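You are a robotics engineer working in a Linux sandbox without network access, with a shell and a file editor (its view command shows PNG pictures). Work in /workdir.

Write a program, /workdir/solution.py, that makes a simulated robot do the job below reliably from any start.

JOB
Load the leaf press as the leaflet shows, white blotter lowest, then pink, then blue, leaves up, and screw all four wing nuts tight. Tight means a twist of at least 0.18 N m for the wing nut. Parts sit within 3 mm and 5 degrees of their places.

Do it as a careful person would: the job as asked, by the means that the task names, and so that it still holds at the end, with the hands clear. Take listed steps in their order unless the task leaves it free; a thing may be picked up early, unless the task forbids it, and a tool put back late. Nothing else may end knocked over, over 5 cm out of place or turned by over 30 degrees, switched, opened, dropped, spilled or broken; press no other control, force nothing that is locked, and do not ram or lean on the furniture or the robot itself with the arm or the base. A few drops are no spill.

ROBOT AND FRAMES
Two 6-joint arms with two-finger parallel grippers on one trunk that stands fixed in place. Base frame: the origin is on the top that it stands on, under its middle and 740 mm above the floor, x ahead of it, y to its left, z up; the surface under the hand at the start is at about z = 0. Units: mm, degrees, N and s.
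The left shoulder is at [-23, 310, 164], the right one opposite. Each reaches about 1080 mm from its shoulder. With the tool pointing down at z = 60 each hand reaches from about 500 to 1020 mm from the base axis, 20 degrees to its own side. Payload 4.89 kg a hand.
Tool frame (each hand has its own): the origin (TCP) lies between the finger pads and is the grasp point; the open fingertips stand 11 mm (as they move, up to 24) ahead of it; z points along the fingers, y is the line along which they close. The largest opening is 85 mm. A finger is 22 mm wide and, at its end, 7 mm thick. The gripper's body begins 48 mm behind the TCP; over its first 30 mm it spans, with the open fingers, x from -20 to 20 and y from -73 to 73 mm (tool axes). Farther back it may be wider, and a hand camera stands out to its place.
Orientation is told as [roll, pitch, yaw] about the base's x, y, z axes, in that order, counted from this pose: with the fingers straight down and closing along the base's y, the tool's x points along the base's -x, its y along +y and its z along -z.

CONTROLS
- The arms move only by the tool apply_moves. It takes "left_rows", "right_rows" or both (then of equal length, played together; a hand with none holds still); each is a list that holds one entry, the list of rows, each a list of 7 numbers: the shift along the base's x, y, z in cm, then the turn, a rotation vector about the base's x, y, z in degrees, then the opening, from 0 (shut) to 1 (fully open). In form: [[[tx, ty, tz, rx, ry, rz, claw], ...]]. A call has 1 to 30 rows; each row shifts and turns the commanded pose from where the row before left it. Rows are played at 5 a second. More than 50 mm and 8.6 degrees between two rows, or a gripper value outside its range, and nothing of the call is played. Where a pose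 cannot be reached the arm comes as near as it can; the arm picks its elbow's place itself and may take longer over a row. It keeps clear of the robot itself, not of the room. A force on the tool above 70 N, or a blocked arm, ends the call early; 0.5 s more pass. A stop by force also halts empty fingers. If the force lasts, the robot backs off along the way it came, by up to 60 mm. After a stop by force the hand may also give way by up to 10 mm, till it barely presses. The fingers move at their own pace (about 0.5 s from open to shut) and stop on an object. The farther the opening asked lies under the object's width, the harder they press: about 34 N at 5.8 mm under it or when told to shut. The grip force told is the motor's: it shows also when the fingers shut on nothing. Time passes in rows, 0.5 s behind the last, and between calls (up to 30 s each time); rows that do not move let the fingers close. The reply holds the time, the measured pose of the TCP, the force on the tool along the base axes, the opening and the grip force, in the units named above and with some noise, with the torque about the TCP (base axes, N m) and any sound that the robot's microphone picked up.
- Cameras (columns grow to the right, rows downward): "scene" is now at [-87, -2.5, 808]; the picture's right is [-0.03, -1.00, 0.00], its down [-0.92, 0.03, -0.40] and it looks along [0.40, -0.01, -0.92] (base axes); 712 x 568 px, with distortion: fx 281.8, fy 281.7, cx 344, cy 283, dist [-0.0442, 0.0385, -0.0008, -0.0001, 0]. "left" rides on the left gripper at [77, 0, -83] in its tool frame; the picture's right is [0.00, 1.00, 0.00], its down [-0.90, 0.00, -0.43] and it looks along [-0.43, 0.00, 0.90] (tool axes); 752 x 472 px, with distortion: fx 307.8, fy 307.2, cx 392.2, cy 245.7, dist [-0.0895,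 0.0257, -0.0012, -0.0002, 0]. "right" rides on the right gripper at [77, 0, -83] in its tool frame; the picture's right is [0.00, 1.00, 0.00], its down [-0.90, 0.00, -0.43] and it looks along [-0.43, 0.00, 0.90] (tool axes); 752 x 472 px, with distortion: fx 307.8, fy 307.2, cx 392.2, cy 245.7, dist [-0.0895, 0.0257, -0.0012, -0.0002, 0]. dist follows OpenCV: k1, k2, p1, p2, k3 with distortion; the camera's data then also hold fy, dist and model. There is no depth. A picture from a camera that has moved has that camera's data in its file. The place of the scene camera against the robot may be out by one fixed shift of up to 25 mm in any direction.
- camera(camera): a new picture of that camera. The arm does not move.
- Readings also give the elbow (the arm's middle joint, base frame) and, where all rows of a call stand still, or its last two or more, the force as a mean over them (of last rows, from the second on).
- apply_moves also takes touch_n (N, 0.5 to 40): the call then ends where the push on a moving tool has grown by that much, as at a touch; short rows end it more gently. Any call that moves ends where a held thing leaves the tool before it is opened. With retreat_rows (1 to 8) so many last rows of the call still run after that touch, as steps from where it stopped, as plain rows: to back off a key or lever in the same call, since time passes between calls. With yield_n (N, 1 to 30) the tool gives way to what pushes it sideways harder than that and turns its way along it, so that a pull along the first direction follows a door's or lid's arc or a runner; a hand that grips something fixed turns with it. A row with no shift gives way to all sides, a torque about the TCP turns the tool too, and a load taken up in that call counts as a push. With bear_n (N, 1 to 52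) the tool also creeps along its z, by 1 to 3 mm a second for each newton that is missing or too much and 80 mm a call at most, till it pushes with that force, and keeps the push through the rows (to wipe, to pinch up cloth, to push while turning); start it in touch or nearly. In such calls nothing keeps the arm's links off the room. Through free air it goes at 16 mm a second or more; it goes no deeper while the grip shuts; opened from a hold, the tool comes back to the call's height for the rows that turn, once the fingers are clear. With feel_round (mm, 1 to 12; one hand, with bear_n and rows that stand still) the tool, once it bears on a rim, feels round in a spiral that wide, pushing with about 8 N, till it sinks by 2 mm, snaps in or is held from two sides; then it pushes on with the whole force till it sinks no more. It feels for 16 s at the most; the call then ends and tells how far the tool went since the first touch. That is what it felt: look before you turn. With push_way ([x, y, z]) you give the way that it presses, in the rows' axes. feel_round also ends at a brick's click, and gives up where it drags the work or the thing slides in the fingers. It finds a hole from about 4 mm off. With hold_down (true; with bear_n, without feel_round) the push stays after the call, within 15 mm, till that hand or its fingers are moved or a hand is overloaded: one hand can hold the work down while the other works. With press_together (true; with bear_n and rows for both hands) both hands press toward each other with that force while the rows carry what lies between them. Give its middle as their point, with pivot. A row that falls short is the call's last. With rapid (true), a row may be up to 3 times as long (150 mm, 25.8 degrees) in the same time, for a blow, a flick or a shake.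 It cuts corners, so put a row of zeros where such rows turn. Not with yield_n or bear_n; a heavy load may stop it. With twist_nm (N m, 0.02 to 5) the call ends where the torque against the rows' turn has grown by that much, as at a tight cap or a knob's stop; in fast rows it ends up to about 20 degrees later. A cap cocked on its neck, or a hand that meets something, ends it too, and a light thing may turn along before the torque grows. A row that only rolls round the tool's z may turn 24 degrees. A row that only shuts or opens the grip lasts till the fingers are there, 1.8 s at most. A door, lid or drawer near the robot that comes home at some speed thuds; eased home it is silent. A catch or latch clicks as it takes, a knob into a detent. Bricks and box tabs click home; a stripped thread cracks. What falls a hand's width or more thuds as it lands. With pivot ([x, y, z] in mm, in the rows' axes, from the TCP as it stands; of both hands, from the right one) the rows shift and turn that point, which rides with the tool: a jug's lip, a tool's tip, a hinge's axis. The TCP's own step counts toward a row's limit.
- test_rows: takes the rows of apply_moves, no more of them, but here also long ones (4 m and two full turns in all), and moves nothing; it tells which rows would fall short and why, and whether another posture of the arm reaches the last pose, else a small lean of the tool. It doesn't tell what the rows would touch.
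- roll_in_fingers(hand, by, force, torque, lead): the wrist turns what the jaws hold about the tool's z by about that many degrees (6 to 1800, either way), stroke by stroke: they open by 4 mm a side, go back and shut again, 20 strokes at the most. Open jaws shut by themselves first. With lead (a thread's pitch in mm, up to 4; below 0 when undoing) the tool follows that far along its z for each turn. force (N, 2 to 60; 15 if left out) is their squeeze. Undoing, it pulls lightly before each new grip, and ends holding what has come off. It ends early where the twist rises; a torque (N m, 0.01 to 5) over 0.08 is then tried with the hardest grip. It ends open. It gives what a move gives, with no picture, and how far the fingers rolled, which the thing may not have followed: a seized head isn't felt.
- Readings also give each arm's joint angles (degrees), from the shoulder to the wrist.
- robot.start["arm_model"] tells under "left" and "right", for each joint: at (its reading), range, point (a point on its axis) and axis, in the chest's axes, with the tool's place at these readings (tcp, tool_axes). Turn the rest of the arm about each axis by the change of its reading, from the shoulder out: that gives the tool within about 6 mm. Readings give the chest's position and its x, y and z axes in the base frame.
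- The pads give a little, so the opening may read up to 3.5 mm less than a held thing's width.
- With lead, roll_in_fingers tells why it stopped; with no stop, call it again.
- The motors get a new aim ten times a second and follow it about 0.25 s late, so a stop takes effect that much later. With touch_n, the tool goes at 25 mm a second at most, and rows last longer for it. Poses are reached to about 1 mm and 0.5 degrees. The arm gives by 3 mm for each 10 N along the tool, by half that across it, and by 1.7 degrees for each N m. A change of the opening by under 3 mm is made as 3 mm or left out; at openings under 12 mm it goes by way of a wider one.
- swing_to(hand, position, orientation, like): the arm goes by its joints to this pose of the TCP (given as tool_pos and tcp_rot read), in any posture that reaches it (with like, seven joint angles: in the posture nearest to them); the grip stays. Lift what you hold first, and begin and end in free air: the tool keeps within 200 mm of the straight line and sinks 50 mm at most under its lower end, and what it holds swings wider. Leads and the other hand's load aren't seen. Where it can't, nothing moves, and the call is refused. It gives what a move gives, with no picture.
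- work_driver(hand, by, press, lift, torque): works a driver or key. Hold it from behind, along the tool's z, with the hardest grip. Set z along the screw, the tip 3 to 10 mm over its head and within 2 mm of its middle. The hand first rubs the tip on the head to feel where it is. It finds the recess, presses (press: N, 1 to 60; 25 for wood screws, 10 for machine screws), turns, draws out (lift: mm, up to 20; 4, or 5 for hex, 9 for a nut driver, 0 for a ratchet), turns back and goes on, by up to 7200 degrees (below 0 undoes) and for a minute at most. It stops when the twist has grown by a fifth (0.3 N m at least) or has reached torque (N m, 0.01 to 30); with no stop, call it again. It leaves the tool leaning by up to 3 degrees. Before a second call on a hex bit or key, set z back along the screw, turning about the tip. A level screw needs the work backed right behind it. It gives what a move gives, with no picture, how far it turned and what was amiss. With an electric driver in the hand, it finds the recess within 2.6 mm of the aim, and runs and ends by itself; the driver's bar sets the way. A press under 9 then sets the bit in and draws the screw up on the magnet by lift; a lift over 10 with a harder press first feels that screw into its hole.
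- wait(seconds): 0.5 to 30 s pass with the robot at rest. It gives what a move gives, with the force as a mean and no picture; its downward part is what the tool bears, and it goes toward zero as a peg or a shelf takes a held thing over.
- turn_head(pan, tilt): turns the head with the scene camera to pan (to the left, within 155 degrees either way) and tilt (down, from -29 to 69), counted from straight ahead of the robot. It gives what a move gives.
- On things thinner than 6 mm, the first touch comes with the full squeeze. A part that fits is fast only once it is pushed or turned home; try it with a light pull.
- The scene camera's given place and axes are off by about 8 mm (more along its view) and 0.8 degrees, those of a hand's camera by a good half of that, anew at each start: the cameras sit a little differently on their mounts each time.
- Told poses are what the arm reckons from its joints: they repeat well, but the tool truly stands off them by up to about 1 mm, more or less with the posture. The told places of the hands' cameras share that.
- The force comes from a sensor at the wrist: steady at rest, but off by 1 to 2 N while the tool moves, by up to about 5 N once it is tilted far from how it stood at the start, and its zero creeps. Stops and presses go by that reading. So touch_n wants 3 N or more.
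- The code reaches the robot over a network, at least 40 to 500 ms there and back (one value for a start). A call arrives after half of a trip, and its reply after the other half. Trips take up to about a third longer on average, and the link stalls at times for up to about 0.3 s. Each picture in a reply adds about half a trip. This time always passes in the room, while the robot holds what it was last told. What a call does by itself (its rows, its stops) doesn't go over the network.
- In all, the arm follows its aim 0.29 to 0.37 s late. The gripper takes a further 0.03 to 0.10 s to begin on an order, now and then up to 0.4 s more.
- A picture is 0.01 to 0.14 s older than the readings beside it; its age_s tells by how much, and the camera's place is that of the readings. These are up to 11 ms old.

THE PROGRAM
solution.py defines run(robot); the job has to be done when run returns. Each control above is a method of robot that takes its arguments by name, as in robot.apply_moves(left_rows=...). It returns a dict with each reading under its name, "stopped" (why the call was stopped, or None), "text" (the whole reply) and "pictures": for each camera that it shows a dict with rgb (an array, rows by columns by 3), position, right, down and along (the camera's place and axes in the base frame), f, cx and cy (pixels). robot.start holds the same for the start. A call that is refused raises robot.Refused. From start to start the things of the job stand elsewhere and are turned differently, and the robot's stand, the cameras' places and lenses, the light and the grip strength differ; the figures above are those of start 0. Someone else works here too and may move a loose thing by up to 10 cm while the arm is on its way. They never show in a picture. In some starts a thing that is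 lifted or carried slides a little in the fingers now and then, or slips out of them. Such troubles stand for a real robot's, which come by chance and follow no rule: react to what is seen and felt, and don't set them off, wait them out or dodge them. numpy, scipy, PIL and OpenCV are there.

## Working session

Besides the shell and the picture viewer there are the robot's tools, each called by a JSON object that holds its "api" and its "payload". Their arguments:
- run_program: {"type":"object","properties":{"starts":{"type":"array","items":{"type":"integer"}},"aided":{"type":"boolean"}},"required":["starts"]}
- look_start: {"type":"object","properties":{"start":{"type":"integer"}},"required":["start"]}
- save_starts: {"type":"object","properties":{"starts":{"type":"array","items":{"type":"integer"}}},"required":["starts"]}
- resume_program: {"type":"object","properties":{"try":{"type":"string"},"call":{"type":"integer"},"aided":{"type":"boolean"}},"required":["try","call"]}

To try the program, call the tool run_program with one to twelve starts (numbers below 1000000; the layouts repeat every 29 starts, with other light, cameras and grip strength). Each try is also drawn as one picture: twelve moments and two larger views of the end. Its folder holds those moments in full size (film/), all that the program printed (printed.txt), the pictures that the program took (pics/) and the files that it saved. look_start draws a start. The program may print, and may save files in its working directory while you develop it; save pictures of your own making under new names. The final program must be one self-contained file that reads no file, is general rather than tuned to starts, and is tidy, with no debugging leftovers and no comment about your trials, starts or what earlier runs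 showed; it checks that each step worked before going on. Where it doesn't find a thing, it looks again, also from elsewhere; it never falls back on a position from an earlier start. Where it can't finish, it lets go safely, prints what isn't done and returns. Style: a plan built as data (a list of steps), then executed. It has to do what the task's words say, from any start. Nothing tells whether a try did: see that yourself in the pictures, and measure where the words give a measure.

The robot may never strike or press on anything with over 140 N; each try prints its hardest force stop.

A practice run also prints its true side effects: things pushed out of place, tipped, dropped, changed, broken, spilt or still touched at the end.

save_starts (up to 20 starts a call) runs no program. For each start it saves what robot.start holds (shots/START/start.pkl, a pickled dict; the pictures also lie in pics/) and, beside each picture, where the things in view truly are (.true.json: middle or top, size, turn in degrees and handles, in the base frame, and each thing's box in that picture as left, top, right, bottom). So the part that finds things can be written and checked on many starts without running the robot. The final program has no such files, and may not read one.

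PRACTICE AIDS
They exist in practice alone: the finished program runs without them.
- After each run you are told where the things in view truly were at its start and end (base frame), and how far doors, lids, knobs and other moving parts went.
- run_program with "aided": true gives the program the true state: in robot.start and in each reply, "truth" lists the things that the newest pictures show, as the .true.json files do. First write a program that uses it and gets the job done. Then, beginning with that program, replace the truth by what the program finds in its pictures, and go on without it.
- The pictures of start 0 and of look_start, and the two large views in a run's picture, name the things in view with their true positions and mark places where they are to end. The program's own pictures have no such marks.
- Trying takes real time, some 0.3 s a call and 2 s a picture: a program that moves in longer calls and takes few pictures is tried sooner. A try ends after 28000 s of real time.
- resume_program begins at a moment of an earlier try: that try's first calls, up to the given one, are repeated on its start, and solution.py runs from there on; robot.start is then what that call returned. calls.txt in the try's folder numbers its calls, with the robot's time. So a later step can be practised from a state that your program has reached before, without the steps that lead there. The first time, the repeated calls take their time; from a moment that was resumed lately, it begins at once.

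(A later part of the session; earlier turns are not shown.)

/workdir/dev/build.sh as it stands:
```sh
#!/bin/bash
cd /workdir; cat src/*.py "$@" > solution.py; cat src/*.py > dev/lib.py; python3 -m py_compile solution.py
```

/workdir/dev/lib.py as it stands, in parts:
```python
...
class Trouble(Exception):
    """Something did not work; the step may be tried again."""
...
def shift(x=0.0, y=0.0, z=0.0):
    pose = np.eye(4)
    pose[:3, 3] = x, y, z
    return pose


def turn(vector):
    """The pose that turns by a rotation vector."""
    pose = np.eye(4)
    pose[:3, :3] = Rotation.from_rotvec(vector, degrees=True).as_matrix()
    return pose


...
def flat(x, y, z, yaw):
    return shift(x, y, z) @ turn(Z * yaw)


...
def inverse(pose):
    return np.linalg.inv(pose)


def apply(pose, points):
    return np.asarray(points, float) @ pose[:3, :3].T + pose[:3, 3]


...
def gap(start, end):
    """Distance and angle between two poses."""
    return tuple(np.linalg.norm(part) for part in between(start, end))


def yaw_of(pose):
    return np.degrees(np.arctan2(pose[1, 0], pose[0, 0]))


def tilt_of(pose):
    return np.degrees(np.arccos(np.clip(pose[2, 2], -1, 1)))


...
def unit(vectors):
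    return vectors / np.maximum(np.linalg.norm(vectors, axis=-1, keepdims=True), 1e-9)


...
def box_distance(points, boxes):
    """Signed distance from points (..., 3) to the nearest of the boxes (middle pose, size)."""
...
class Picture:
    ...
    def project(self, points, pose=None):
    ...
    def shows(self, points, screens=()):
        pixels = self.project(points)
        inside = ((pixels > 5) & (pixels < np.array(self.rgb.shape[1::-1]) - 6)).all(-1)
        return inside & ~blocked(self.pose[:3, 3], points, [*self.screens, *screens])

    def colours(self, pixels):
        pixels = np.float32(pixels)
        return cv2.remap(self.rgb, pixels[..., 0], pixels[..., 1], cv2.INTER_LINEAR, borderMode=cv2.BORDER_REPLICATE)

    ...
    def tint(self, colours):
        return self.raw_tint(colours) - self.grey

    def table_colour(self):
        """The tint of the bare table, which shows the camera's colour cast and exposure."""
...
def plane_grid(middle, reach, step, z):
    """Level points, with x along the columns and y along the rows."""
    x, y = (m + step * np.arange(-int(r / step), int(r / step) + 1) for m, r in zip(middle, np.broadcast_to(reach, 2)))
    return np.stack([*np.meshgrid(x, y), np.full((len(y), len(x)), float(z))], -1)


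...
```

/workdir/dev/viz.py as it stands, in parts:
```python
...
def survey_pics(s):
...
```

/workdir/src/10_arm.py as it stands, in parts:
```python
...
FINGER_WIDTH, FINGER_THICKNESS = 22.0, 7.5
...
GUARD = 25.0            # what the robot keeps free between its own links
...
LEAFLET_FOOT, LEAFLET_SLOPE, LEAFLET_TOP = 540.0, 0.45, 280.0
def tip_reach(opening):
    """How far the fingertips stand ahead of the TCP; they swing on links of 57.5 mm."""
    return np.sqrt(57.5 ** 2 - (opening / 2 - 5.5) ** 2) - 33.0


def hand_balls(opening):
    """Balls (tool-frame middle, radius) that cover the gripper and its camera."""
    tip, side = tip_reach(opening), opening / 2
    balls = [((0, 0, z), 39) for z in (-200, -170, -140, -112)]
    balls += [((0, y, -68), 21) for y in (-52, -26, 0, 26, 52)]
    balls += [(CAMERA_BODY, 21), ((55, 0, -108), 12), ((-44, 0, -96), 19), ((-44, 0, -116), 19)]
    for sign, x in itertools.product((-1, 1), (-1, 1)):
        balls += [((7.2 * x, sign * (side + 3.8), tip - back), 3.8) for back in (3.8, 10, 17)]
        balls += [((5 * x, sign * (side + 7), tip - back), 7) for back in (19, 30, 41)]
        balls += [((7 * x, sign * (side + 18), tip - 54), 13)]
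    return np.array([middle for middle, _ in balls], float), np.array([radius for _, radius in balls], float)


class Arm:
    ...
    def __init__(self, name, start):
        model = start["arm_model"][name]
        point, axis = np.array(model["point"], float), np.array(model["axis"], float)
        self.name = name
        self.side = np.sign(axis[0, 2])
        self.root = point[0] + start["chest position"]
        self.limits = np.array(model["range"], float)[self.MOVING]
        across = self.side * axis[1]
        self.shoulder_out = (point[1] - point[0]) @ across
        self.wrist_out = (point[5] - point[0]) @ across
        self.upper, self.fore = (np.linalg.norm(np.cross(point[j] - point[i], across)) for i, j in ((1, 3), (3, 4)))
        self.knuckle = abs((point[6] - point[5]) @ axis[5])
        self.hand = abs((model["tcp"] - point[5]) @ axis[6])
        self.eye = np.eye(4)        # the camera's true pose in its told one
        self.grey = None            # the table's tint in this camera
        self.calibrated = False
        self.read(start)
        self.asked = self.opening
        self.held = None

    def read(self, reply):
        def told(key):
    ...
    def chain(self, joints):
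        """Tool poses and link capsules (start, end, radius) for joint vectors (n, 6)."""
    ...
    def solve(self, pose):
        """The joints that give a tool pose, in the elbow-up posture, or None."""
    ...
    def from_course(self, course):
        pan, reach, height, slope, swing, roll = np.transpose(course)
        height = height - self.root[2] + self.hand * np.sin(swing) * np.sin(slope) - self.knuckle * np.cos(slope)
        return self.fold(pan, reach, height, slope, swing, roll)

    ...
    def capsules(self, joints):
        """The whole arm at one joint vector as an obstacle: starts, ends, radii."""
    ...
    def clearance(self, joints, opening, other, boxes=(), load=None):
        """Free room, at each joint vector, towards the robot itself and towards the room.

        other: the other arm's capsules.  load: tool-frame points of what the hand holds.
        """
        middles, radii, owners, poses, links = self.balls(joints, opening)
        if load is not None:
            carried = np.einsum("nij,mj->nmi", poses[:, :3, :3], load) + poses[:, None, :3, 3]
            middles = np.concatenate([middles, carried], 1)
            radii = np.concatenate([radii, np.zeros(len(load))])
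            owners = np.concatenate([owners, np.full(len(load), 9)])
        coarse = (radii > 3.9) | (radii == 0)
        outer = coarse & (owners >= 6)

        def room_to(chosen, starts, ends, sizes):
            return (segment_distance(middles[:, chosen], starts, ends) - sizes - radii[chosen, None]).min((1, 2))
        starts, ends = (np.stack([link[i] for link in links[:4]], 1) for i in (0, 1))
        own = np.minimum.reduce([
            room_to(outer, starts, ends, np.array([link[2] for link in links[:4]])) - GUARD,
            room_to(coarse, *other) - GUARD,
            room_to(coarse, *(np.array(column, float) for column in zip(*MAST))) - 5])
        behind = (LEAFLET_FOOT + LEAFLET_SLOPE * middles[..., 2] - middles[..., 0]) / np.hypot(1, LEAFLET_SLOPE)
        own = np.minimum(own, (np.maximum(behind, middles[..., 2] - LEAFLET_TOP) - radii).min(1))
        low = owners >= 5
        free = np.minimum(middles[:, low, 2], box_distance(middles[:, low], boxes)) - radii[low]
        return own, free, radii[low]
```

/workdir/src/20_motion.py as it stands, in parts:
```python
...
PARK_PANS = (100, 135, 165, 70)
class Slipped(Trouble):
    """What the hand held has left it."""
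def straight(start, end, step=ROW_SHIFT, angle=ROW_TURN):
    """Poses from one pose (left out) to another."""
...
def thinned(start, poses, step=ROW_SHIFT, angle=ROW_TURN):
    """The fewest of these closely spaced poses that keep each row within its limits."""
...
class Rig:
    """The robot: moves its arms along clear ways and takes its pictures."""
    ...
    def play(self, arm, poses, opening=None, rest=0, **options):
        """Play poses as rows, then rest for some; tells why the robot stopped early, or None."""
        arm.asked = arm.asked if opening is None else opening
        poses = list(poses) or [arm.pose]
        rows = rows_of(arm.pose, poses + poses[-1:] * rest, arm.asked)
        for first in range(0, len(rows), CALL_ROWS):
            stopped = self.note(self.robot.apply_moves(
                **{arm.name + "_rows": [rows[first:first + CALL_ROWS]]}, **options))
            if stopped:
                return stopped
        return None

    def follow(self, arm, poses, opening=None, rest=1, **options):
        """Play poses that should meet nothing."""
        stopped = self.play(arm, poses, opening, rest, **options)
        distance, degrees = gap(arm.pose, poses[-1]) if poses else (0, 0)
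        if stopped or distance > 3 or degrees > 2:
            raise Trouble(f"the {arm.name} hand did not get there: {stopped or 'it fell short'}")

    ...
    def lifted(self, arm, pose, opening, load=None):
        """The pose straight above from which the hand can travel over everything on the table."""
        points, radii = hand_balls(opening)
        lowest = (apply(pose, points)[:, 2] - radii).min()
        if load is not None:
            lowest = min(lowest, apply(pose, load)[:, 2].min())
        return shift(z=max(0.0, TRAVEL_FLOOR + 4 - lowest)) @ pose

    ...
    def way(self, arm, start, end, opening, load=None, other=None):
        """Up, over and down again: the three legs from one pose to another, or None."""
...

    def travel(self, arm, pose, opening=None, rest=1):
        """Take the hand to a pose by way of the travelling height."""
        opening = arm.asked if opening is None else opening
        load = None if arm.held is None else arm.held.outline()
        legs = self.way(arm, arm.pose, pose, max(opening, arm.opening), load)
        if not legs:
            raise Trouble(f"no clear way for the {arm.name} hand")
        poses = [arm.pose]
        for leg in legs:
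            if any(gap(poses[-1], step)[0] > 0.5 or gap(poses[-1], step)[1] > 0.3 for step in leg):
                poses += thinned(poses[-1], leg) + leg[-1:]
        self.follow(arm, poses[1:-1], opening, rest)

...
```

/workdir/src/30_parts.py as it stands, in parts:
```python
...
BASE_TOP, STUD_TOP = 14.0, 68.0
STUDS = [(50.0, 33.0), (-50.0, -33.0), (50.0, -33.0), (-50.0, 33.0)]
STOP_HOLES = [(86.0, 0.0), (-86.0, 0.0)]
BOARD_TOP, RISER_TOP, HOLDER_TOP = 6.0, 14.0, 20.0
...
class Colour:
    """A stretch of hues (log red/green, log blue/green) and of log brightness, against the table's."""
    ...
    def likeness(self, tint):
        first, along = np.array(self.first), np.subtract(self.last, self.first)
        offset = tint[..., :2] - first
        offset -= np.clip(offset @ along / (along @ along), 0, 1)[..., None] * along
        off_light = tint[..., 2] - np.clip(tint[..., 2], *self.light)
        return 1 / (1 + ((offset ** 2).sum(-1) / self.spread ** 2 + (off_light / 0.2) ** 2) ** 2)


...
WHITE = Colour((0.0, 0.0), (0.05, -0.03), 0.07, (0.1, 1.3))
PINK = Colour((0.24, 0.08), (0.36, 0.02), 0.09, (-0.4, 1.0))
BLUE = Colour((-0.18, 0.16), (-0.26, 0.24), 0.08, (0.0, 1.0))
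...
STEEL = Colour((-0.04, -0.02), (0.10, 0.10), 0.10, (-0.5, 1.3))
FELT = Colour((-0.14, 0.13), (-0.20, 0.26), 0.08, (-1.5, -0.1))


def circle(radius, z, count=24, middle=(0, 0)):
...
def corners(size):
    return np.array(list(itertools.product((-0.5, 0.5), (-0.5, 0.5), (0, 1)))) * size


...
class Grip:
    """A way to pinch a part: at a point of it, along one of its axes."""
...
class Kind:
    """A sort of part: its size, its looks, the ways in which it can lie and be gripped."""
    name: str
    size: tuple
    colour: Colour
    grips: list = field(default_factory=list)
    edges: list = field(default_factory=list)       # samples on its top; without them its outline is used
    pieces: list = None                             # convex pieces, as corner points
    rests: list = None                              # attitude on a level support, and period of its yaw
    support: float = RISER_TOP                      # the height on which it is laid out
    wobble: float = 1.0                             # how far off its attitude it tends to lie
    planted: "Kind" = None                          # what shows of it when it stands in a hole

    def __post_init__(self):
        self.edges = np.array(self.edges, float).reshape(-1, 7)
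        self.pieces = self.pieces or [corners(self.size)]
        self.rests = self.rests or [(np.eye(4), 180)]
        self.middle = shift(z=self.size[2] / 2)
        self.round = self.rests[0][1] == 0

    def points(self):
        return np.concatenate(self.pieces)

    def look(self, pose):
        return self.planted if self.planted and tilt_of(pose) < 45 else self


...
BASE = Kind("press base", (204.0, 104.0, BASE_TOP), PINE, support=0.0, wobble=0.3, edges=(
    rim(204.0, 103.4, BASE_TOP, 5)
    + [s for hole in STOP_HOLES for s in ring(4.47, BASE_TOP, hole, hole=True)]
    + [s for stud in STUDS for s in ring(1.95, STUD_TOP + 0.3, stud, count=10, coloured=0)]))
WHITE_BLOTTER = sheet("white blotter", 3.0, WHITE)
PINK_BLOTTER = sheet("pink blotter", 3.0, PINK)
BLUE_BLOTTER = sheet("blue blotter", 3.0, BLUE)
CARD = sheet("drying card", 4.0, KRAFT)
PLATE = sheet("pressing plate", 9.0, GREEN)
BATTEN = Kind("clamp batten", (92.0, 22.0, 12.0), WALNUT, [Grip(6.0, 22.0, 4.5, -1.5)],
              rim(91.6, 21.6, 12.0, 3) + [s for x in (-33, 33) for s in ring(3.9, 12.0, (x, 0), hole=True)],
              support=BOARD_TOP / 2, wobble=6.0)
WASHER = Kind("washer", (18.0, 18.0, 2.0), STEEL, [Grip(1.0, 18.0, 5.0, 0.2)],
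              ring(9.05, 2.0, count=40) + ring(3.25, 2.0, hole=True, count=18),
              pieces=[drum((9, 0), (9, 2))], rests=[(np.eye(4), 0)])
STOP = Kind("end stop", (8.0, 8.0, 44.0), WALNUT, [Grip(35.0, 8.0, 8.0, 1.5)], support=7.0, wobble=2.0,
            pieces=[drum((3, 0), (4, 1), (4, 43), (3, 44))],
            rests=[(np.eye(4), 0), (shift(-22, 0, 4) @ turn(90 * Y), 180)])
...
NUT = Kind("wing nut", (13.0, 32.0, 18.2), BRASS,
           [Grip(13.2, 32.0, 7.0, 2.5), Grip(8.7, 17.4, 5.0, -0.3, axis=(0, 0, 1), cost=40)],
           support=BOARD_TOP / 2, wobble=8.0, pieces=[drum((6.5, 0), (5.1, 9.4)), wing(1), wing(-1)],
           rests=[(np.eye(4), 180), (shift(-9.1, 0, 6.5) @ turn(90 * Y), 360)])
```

View /workdir/view/a.png

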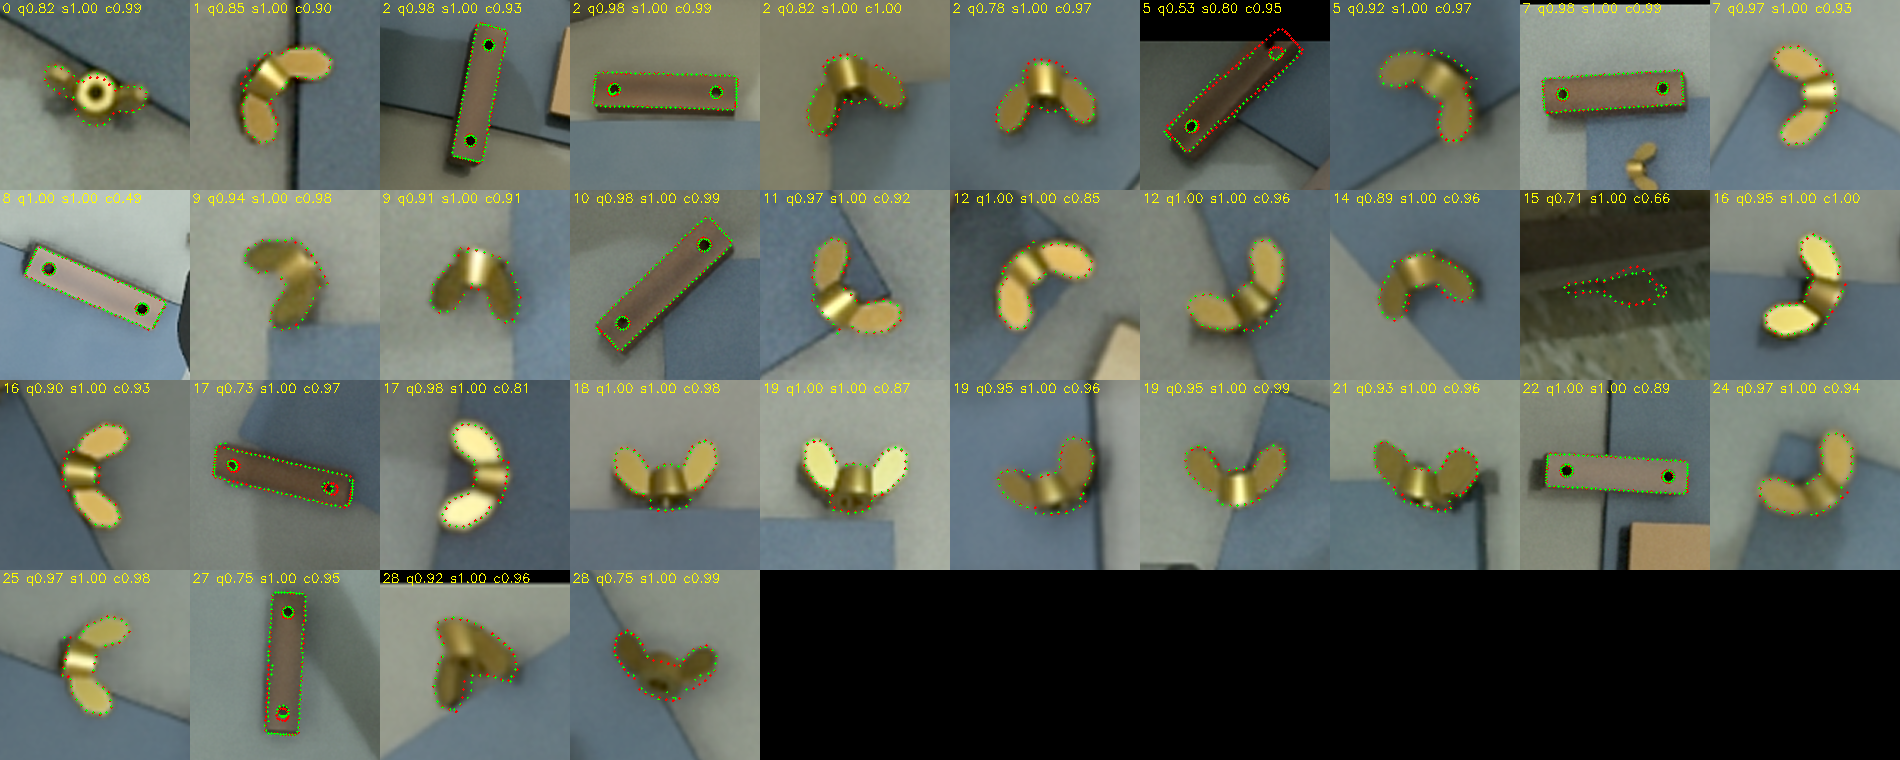

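```bash
cd /workdir
python3 - <<'E'
s=open('src/30_parts.py').read()
s=s.replace("[Grip(13.2, 32.0, 7.0, 2.5), Grip(8.7, 17.4, 5.0, -0.3, axis=(0, 0, 1), cost=40)]","[Grip(13.2, 32.0, 6.0, 0.4), Grip(8.7, 17.4, 5.0, -0.2, axis=(0, 0, 1), cost=25)]")
open('src/30_parts.py','w').write(s)

s=open('src/10_arm.py').read()
s=s.replace('''def hand_balls(opening):''','''def fingertips(opening):
    """Tool-frame points on the ends of the fingers."""
    return np.array([(x, sign * (opening / 2 + y), tip_reach(opening)) for sign in (-1, 1)
                     for x in np.linspace(-0.5, 0.5, 4) * FINGER_WIDTH for y in (0, FINGER_THICKNESS)])


def hand_balls(opening):''')
open('src/10_arm.py','w').write(s)

s=open('src/20_motion.py').read()
s=s.replace('''            if stopped:
                return stopped
        return None
''','''            if stopped and arm.held and arm.opening < arm.held.width - 4:
                raise Slipped(f"the {arm.held.kind.name} slipped out of the {arm.name} hand")
            if stopped:
                return stopped
        return None
''')
a=s.index('    def travel(self')
s=s[:a]+'''    def travel(self, arm, pose, opening=None, rest=2):
        """Take the hand to a pose by way of the travelling height, with the other arm out of the way."""
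        opening = arm.asked if opening is None else opening
        self.make_room(arm, pose, opening)
        self.cross(arm, pose, opening, rest)

    def cross(self, arm, pose, opening, rest):
        load = None if arm.held is None else arm.held.outline()
        legs = self.way(arm, arm.pose, pose, max(opening, arm.opening), load)
        if not legs:
            raise Trouble(f"no clear way for the {arm.name} hand")
        poses = [arm.pose]
        for leg in legs:
            if any(gap(poses[-1], step)[0] > 0.5 or gap(poses[-1], step)[1] > 0.3 for step in leg):
                poses += thinned(poses[-1], leg) + leg[-1:]
        self.follow(arm, poses[1:-1], opening, rest)

    def settle(self, arm, pose):
        """Make a short move, and mend what is left of it."""
        for _ in range(4):
            distance, degrees = gap(arm.pose, pose)
            if distance < 0.2 and degrees < 0.2:
                break
            self.follow(arm, straight(arm.pose, pose, 10, 4), rest=2)

    # -- keeping the idle arm out of the way

    @staticmethod
    def parked(arm, pan):
        return arm.from_course([np.radians(-pan), 300.0, 300.0, np.pi / 2, np.pi / 2, 0.0])

    def best_parking(self, arm, joints, opening):
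        """The other arm's parking angle that leaves room for these joints, and that room."""
        other = self.other(arm)
        pans = sorted(PARK_PANS, key=lambda pan: pan != other.parking)
        if np.linalg.norm(arm.chain(joints)[0][:, :2, 3] - other.root[:2], axis=1).min() > 520:
            pans = pans[:1]
        rooms = [arm.clearance(joints, opening, other.capsules(self.parked(other, pan)))[0].min() for pan in pans]
        return next((pan, room) for pan, room in zip(pans, rooms) if room >= min(max(rooms), 25) - 3)

    def make_room(self, arm, pose, opening):
        joints = [arm.solve(place) for place in (pose, self.lifted(arm, pose, opening))]
        if any(q is None for q in joints):
            raise Trouble(f"out of the {arm.name} hand's reach")
        self.park(self.other(arm), self.best_parking(arm, np.array(joints), opening)[0])
        arm.parking = None

    def park(self, arm, pan=PARK_PANS[0]):
        if arm.parking != pan:
            joints = self.parked(arm, pan)
            joints[5] = np.clip(arm.joints[5], -60, 60)
            self.cross(arm, arm.chain(joints)[0][0], arm.asked, 0)
            arm.parking = pan
'''
open('src/20_motion.py','w').write(s)
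s=open('src/10_arm.py').read()
s=s.replace("        self.held = None\n","        self.held = None\n        self.parking = None\n")
open('src/10_arm.py','w').write(s)
E
cat > src/50_bench.py <<'E'

# ---------------------------------------------------------------- what is known of the table

@dataclass(eq=False)
class Part:
    kind: Kind
    pose: np.ndarray        # in the base frame; in the tool's while a hand holds it
    width: float = 0.0      # between the fingers that hold it

    def outline(self):
        return apply(self.pose, np.concatenate([corners(np.multiply(self.kind.size, (share, 1, 1)))
                                                for share in (1, 0.5, 0)]))

    def middle(self):
        return (self.pose @ self.kind.middle)[:3, 3]

    def box(self, margin=0.0):
        return self.pose @ self.kind.middle, np.add(self.kind.size, 2 * margin)

    def stand(self):
        """A box round the riser, pin or holder on which the part was laid out, if there is one."""
        x, y, z = self.pose[:3, 3]
        if self.kind is STOP and tilt_of(self.pose) < 45 and z > BOARD_TOP / 2:
            return [(shift(x, y, HOLDER_TOP / 2), (60, 60, HOLDER_TOP))]
        if self.kind.support == RISER_TOP and z > RISER_TOP - 4:
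            return [(flat(x, y, RISER_TOP / 2 - 1, yaw_of(self.pose)), (*np.subtract(self.kind.size[:2], 4), RISER_TOP))]
        return []


class Bench:
    """The parts that were found, those that are built in, and a map of the table under them."""
    CELL = 3.0

    def __init__(self):
        self.press = None
        self.loose = []
        self.built = []         # their poses are in the press's frame
        self.stands = []
        self.cells = plane_grid((250, 0), (330, 870), self.CELL, BOARD_TOP / 2)
        self.sums = np.full((3, *self.cells.shape[:2]), 1e-6)      # felt, bare table, weight
        self.boards = np.zeros(self.cells.shape[:2])

    def stack(self):
        return [Part(part.kind, self.press.pose @ part.pose) for part in self.built]

    def boxes(self, without=None):
        """Everything that a hand has to keep clear of."""
        return ([part.box(1.0) for part in self.loose if part is not without]
                + [part.box() for part in [self.press, *self.stack()]] + self.stands
                + [(self.press.pose @ shift(x, y, STUD_TOP / 2), (6, 6, STUD_TOP)) for x, y in STUDS])

    def chart(self, picture):
        """Add what a picture shows of the felt boards and of the bare table; near views count most."""
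        weight = picture.shows(self.cells) * (300 / np.linalg.norm(self.cells - picture.pose[:3, 3], axis=-1)) ** 6
        tints = picture.tint(picture.colours(picture.project(self.cells)))
        self.sums += weight * np.stack([FELT.likeness(tints), TABLE.likeness(tints), np.ones_like(weight)])
        felt = ndimage.binary_opening(self.sums[0] > np.maximum(self.sums[1], 0.25 * self.sums[2]), np.ones((2, 2)))
        self.boards = BOARD_TOP * ndimage.binary_dilation(ndimage.binary_closing(felt, iterations=2))

    def floor(self, points, boxes):
        """The height of whatever lies under each point."""
        cell = np.rint((points[:, :2] - self.cells[0, 0, :2]) / self.CELL).astype(int)
        column, row = np.clip(cell, 0, np.array(self.boards.shape[::-1]) - 1).T
        heights = self.boards[row, column]
        for middle, size in boxes:
            level = np.column_stack([points[:, :2], np.full(len(points), middle[2, 3])])
            under = np.all(np.abs((level - middle[:3, 3]) @ middle[:3, :3]) < np.add(size, 1.0) / 2, axis=1)
            heights[under] = np.maximum(heights[under], middle[2, 3] + np.abs(middle[2, :3]) @ size / 2)
        return heights

    def clear_spots(self, radius, near, without=None):
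        """Places on the bare table with so much room round them, the nearest to a point first."""
        boxes = self.boxes(without)
        sideways = [middle[1, 3] for middle, _ in boxes]
        x, y = self.cells[..., 0], self.cells[..., 1]
        bare = ndimage.median_filter(self.sums[1] / self.sums[2], 3) > 0.35
        bare &= (x > 60) & (x < LEAFLET_FOOT - 30) & (y > min(sideways) - 40) & (y < max(sideways) + 40)
        bare &= box_distance(self.cells * (1, 1, 0), [(m * [[1], [1], [1], [1]] - shift(z=m[2, 3]) + np.eye(4), size)
                                                      for m, size in boxes]) > 5
        room = ndimage.distance_transform_edt(bare & (self.boards == 0)) * self.CELL
        places, rooms = self.cells[room > radius] * (1, 1, 0), room[room > radius]
        spots = []
        for place in places[np.argsort(np.linalg.norm(places - near, axis=1) - 4 * np.minimum(rooms - radius, 20))][::5]:
            if all(np.linalg.norm(place - other) > 70 for other in spots):
                spots.append(place)
        return spots
E
python3 - <<'E'
s=open('/workdir/src/50_bench.py').read()
s=s.replace('''        bare &= box_distance(self.cells * (1, 1, 0), [(m * [[1], [1], [1], [1]] - shift(z=m[2, 3]) + np.eye(4), size)
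                                                      for m, size in boxes]) > 5
''','''        bare &= box_distance(self.cells, [(shift(z=BOARD_TOP / 2 - m[2, 3]) @ m, size) for m, size in boxes]) > 5
''')
open('/workdir/src/50_bench.py','w').write(s)
s=open('/workdir/src/30_parts.py').read()
s=s.replace("FELT = Colour((-0.14, 0.13), (-0.20, 0.26), 0.08, (-1.5, -0.1))\n","FELT = Colour((-0.14, 0.13), (-0.20, 0.26), 0.08, (-1.5, -0.1))\nTABLE = Colour((-0.04, -0.04), (0.02, 0.03), 0.07, (-0.8, 0.3))\n")
open('/workdir/src/30_parts.py','w').write(s)
E
cat > src/55_planner.py <<'E'

# ------------------------------------------------------------------------ choosing the grasps

LEANS = (0, 10, -10, 18, -18, 25, -25, 32, -32, 40, -40, 50, -50, 58, -58)
SPARE_OPENING = 11.0


@dataclass
class Hold:
    """One hand's way of taking a part from where it lies."""
    arm: Arm
    grip: Grip
    spin: float
    lean: float
    tool: np.ndarray = None     # the tool's pose in the part's frame
    grounded: bool = False      # the fingertips have to go right down to the floor
    cost: float = 0.0


@dataclass
class Move:
    """Taking a part to a seat in the press or, on its way there, to a clear spot."""
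    hold: Hold
    target: np.ndarray          # the part's pose; a seat's is in the press's frame
    seated: bool


class Planner:
    def __init__(self, rig, bench):
        self.rig, self.bench = rig, bench
        self.refused = []       # tool poses that an arm turned out not to manage

    def room_cost(self, arm, poses, opening, boxes):
        """How awkward it is to lower a hand to each of these poses; None if it cannot be done."""
        poses = [raised for pose in poses
                 for raised in (pose, shift(z=25) @ pose, shift(z=25) @ self.rig.lifted(arm, pose, opening))]
        joints = []
        for pose in poses:
            joints.append(arm.solve(pose))
            if joints[-1] is None:
                return None
        joints = np.array(joints)
        if any(other is arm and max(np.divide(gap(pose, poses[0]), (12, 6))) < 1 for other, pose in self.refused):
            return None
        own, free, radii = arm.clearance(joints, opening, None, boxes)
        spare = (free - 0.15 * (radii - 3.8)).min(0)
        if own.min() < 0 or spare.min() < -0.1:
            return None
        own = min(own.min(), self.rig.best_parking(arm, joints, opening)[1])
        if own < 0:
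            return None
        return (1.5 * max(0, 25 - own) + 2 * max(0, 6 - spare[radii > 7].min()) + max(0, 35 - joints[:, 2].min())
                + max(0, np.abs(joints[:, 5]).max() - 150))

    def shaped(self, part, hold, boxes):
        """The hold worked out for where the part lies, or None if it is no good there."""
        grip, point = hold.grip, apply(part.pose, hold.grip.height * Z)
        if part.kind.round or hold.spin == 0:
            closing = (part.pose @ turn(Z * hold.spin))[:3, :3] @ grip.axis
        else:
            closing = -part.pose[:3, :3] @ grip.axis
        if abs(closing[2]) > 0.4:
            return None
        down = unit(closing[2] * closing - Z)
        pose = np.eye(4)
        pose[:3, :3] = np.stack([np.cross(closing, down), closing, down], 1) @ turn(Y * hold.lean)[:3, :3]
        sine, cosine = abs(np.sin(np.radians(hold.lean))), np.cos(np.radians(hold.lean))
        tips = np.concatenate([fingertips(grip.width + more) for more in (0, SPARE_OPENING / 2, SPARE_OPENING)])
        dip = grip.dip
        for _ in range(3):
            inset = np.clip(0.55 * dip / max(sine, 1e-3), 3.5, FINGER_WIDTH / 2) if sine else FINGER_WIDTH / 2
            depth = (dip - inset * sine) / cosine
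            on_pad = np.sign(pose[2, 0]) * (inset - FINGER_WIDTH / 2) * X + (tip_reach(grip.width) - depth) * Z
            pose[:3, 3] = point - pose[:3, :3] @ on_pad
            points = apply(pose, tips)
            too_low = (self.bench.floor(points, boxes) + 0.5 - points[:, 2]).max()
            if too_low < 0.05:
                break
            dip -= too_low
        if too_low > 0.3 or depth < grip.least + (1.0 if sine else 0):
            return None
        cost = self.room_cost(hold.arm, [pose], grip.width + SPARE_OPENING, boxes)
        if cost is None:
            return None
        cost += (grip.cost + 8 * (grip.dip - dip) + abs(hold.lean) * (0.5 + part.kind.size[0] / 80)
                 + 60 * abs(closing[2]) + 12 * (hold.arm.parking is not None))
        return replace(hold, tool=inverse(part.pose) @ pose, cost=cost,
                       grounded=dip < grip.dip and depth < grip.least + 1.5)

    def holds(self, part, boxes):
        """Every way of taking a part, the best first."""
        spins = range(0, 360, 30) if part.kind.round else (0, 180)
        found = [self.shaped(part, Hold(*choice), boxes)
                 for choice in itertools.product(self.rig.arms, part.kind.grips, spins, LEANS)]
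        return sorted(filter(None, found), key=lambda hold: hold.cost)

    def release(self, width, pose, boxes):
        """How far over its place a part has to be let go, so that the fingertips stay clear."""
        points = apply(pose, np.concatenate([fingertips(width), fingertips(width + RELEASE_OPENING)]))
        return max(0.0, (self.bench.floor(points, boxes) + 0.3 - points[:, 2]).max())

    def placing_cost(self, kind, hold, target, seated, boxes):
        pose = target @ hold.tool
        if pose[2, 2] > -0.45:
            return None
        drop = self.release(hold.grip.width, pose, boxes)
        if drop > (kind.drop if seated else 3.5):
            return None
        poses = [shift(z=drop) @ pose]
        if seated and kind is NUT:
            if hold.lean or hold.grip is not NUT.grips[0]:
                return None
            poses = [poses[0] @ turn(Z * roll) for roll in range(0, 181, 45)]
        cost = self.room_cost(hold.arm, poses, hold.grip.width + RELEASE_OPENING, boxes)
        return None if cost is None else cost + 3 * drop

    def best_move(self, kind, holds, targets, seated, boxes):
        best, least = None, np.inf
        frame = self.bench.press.pose if seated else np.eye(4)
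        for hold in holds:
            if hold.cost > least - 5:
                break
            for target in targets:
                cost = self.placing_cost(kind, hold, frame @ target, seated, boxes)
                if cost is not None and hold.cost + cost < least:
                    best, least = Move(hold, target, seated), hold.cost + cost
                if least < hold.cost + 5:
                    break
        return best

    def next_move(self, part, seats, boxes=None, stops=2):
        """The move to one of the seats or else, with so many stops allowed, the first move of a way there."""
        kind = part.kind
        boxes = boxes or self.bench.boxes(part)
        holds = self.holds(part, boxes)
        move = self.best_move(kind, holds, seats, True, boxes)
        if move or not stops or not holds:
            return move
        near = (part.middle() + self.bench.press.middle()) / 2
        spots = self.bench.clear_spots(np.hypot(*kind.size[:2]) / 2 + 22, near, part)[:6]
        for further in range(stops):
            for (attitude, period), spot in itertools.product(kind.stagings(), spots):
                targets = [flat(*spot, yaw) @ attitude for yaw in range(0, 360, 30)]
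                for _ in range(3):
                    move = self.best_move(kind, holds, targets, False, boxes)
                    if not move:
                        break
                    if self.next_move(Part(kind, move.target), seats, boxes, further):
                        return move
                    targets = [target for target in targets if gap(target, move.target)[1] > 45]
        return None
E
python3 - <<'E'
s=open('/workdir/src/55_planner.py').read()
s=s.replace("SPARE_OPENING = 11.0","SPARE_OPENING, RELEASE_OPENING = 11.0, 8.0")
s=s.replace("for (attitude, period), spot in itertools.product(kind.stagings(), spots):","for attitude, spot in itertools.product(kind.stagings(), spots):")
open('/workdir/src/55_planner.py','w').write(s)
s=open('/workdir/src/30_parts.py').read()
s=s.replace('''    planted: "Kind" = None ''','''    drop: float = 3.0                               # how far over its seat it may be let go
    planted: "Kind" = None ''')
s=s.replace('''    def look(self, pose):''','''    def stagings(self):
        """The attitudes in which it can be set down on the table without falling over."""
        return [attitude for attitude, _ in self.rests[1 if self.planted else 0:]]

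    def look(self, pose):''')
s=s.replace("rests=[(np.eye(4), 0)])","rests=[(np.eye(4), 0)], drop=6.0)")
s=s.replace("support=7.0, wobble=2.0,","support=7.0, wobble=2.0, drop=0.0,")
open('/workdir/src/30_parts.py','w').write(s)
s=open('/workdir/src/10_arm.py').read()
s=s.replace("            room_to(coarse, *other) - GUARD,\n","            room_to(coarse, *other) - GUARD if other else np.full(len(poses), 1e3),\n")
s=s.replace("other: the other arm's capsules.","other: the other arm's capsules, if it counts.")
open('/workdir/src/10_arm.py','w').write(s)
E
dev/build.sh
cat > dev/plan_test.py <<'E'
import sys; sys.path.insert(0,'/workdir/dev')
from viz import *
KINDS=[BASE,WHITE_BLOTTER,PINK_BLOTTER,BLUE_BLOTTER,CARD,PLATE,BATTEN,WASHER,STOP,NUT]
LAY=pickle.load(open('/workdir/dev/layouts.pkl','rb'))
class FR: pass
def seats_of(kind,x,y,z,yaw):
    return [flat(x,y,z,yaw+a) for a in (range(0,360,30) if kind.round or kind is NUT else (0,180))]
STEPS=[(STOP,*h,2,0) for h in STOP_HOLES]; z=14
for k in (WHITE_BLOTTER,CARD,PINK_BLOTTER,CARD,BLUE_BLOTTER,CARD,PLATE): STEPS.append((k,0,0,z,0)); z+=k.size[2]
STEPS+=[(BATTEN,x,0,z,90) for x in(50,-50)]+[(WASHER,*s,z+12,0) for s in STUDS]+[(NUT,*s,z+14,0) for s in STUDS]
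def world(s):
    P,A,truth,st=survey_pics(s); r=FR(); r.start=st; rig=Rig(r); b=Bench()
    for a in A.values(): a.grey=np.median([p.grey for p in P if p.arm is a][:3],0)
    for p in P: p.grey=p.table_colour(); b.chart(p)
    for k,pose,i in LAY[s]:
        kind=KINDS[k]; pose=pose.copy()
        if kind in (NUT,BATTEN):
            m=(pose@kind.middle)[:3,3]; fl=b.floor(m[None],[])[0]
            if kind is NUT:
                up=tilt_of(pose)<45; yaw=yaw_of(pose) if up else np.degrees(np.arctan2(pose[1,2],pose[0,2]))
                pose=flat(m[0],m[1],fl,yaw)@kind.rests[0 if up else 1][0]
            else: pose=flat(m[0],m[1],fl,yaw_of(pose))
        else: pose=flat(*pose[:2,3],kind.support,yaw_of(pose))
        if kind is BASE: b.press=Part(kind,pose)
        else: b.loose.append(Part(kind,pose)); b.stands+=b.loose[-1].stand()
    return rig,b
def work(s):
    cv2.setNumThreads(1)
    rig,b=world(s); pl=Planner(rig,b); out=[]; t0=time.time()
    for a in rig.arms: a.parking=100
    for kind,*at in STEPS:
        part=next(p for p in b.loose if p.kind is kind); o=kind.name.split()[-1][:2]+':'
        for _ in range(4):
            t=time.time(); m=pl.next_move(part,seats_of(kind,*at))
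            if not m: o+='FAIL(%d,%d)'%tuple(part.middle()[:2]); break
            for a in rig.arms: a.parking=None if a is m.hold.arm else 100
            o+=m.hold.arm.name[0].upper()+(str(m.hold.lean) if m.hold.lean else '')+('x' if m.hold.grip is not kind.grips[0] else '')+('g' if m.hold.grounded else '')+('[%.0fs]'%(time.time()-t) if time.time()-t>6 else '')
            if m.seated: b.built.append(Part(kind,m.target)); break
            part.pose=m.target; o+='>'
        b.loose.remove(part); out.append(o)
    return f'{s} {time.time()-t0:.0f}s '+' '.join(o if len(o)>4 else o[-1] for o in out)
if __name__=='__main__':
    import multiprocessing as mp
    with mp.Pool(2) as pool:
        for r in pool.imap(work,map(int,sys.argv[1:])): print(r,flush=True)
E
export OMP_NUM_THREADS=1 OPENBLAS_NUM_THREADS=1; time timeout 550 python3 dev/plan_test.py 0 1 4 27 2>&1 | tail -20
```

```text
0 34s L L L L L L L R R ba:Rg L L wa:L-10 R R nu:L-40>L nu:L-40>L nu:R-32>L nu:R25>L
1 120s st:L10 st:L-18 L L L L L L L ba:Lg ba:Lg wa:L25 wa:L25 L wa:L10 nu:Lxg[24s]>L-32>L nu:L50x[22s]>L-32>L nu:Lxg[24s]>L-32>L nu:Lxg[22s]>L-32>L
4 31s R st:R-10 bl:L>Rg R L R L R L ba:Lg ba:Lg wa:L-25 wa:L25 wa:L18 wa:L10 nu:L50>R nu:R-32>R nu:R50>R nu:R50>R
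27 132s L L L L L L L L R ba:Rg L R R wa:R-25 wa:R-10 nu:R[28s]>R-32>R nu:Rxg[54s]>R-32>R nu:L-32>L nu:L-40x[20s]>L-32>L
real	3m22.639s
user	5m14.478s
sys	0m1.559s
```

```bash
cd /workdir && ls -la . src dev && wc -l src/*.py && cat dev/build.sh
```

```text
.:
total 104
drwxr-xr-x 10 agent agent  4096 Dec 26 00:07 .
drwxr-xr-x 22 root  root   4096 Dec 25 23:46 ..
drwxr-xr-x  2 agent agent  4096 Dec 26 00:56 __pycache__
drwxr-xr-x  2 agent agent  4096 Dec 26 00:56 dev
drwxr-xr-x  2 agent agent  4096 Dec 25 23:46 pics
drwxr-xr-x 37 agent agent  4096 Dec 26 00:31 runs
drwxr-xr-x 31 agent agent  4096 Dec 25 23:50 shots
-rw-r--r--  1 agent agent 60490 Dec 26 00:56 solution.py
drwxr-xr-x  2 agent agent  4096 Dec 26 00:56 src
drwxr-xr-x  3 agent agent  4096 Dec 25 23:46 start0
drwxr-xr-x  2 agent agent  4096 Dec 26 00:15 view

dev:
total 50892
drwxr-xr-x  2 agent agent     4096 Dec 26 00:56 .
drwxr-xr-x 10 agent agent     4096 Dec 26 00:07 ..
-rwxr-xr-x  1 agent agent      119 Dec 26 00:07 build.sh
-rw-r--r--  1 agent agent     3955 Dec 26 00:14 cal.py
-rw-r--r--  1 agent agent      975 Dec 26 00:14 cal_left.pkl
-rw-r--r--  1 agent agent      975 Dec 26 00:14 cal_right.pkl
-rw-r--r--  1 agent agent 51779991 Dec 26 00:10 d8.pkl
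-rw-r--r--  1 agent agent     1072 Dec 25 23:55 e1.py
-rw-r--r--  1 agent agent     1316 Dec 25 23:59 e2.py
-rw-r--r--  1 agent agent     1341 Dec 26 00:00 e3.py
-rw-r--r--  1 agent agent     1452 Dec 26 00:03 e4.py
-rw-r--r--  1 agent agent     1830 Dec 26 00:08 e5.py
-rw-r--r--  1 agent agent     1053 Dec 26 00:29 e6.py
-rw-r--r--  1 agent agent     2487 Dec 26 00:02 fitcol.py
-rw-r--r--  1 agent agent      819 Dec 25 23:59 kin0.py
-rw-r--r--  1 agent agent   100889 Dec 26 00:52 layouts.pkl
-rw-r--r--  1 agent agent    60490 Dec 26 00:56 lib.py
-rw-r--r--  1 agent agent     1759 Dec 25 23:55 mini.py
-rw-r--r--  1 agent agent      689 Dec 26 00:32 mk_truth.py
-rw-r--r--  1 agent agent      714 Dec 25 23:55 ov.py
-rw-r--r--  1 agent agent     1086 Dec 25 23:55 ov2.py
-rw-r--r--  1 agent agent     2605 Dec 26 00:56 plan_test.py
-rw-r--r--  1 agent agent     2108 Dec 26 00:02 tri.py
-rw-r--r--  1 agent agent    80706 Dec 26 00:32 truth.pkl
-rw-r--r--  1 agent agent     1623 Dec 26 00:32 viz.py

src:
total 84
drwxr-xr-x  2 agent agent  4096 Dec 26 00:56 .
drwxr-xr-x 10 agent agent  4096 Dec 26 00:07 ..
-rw-r--r--  1 agent agent  3242 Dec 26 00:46 00_head.py
-rw-r--r--  1 agent agent 10578 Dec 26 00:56 10_arm.py
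-rw-r--r--  1 agent agent  9266 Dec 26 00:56 20_motion.py
-rw-r--r--  1 agent agent  6948 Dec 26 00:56 30_parts.py
-rw-r--r--  1 agent agent 16988 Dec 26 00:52 40_vision.py
-rw-r--r--  1 agent agent  4547 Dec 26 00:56 50_bench.py
-rw-r--r--  1 agent agent  7198 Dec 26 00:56 55_planner.py
-rw-r--r--  1 agent agent  1723 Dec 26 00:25 60_looking.py
  104 src/00_head.py
  189 src/10_arm.py
  201 src/20_motion.py
  146 src/30_parts.py
  325 src/40_vision.py
   85 src/50_bench.py
  151 src/55_planner.py
   35 src/60_looking.py
 1236 total
#!/bin/bash
cd /workdir; cat src/*.py "$@" > solution.py; cat src/*.py > dev/lib.py; python3 -m py_compile solution.py
```

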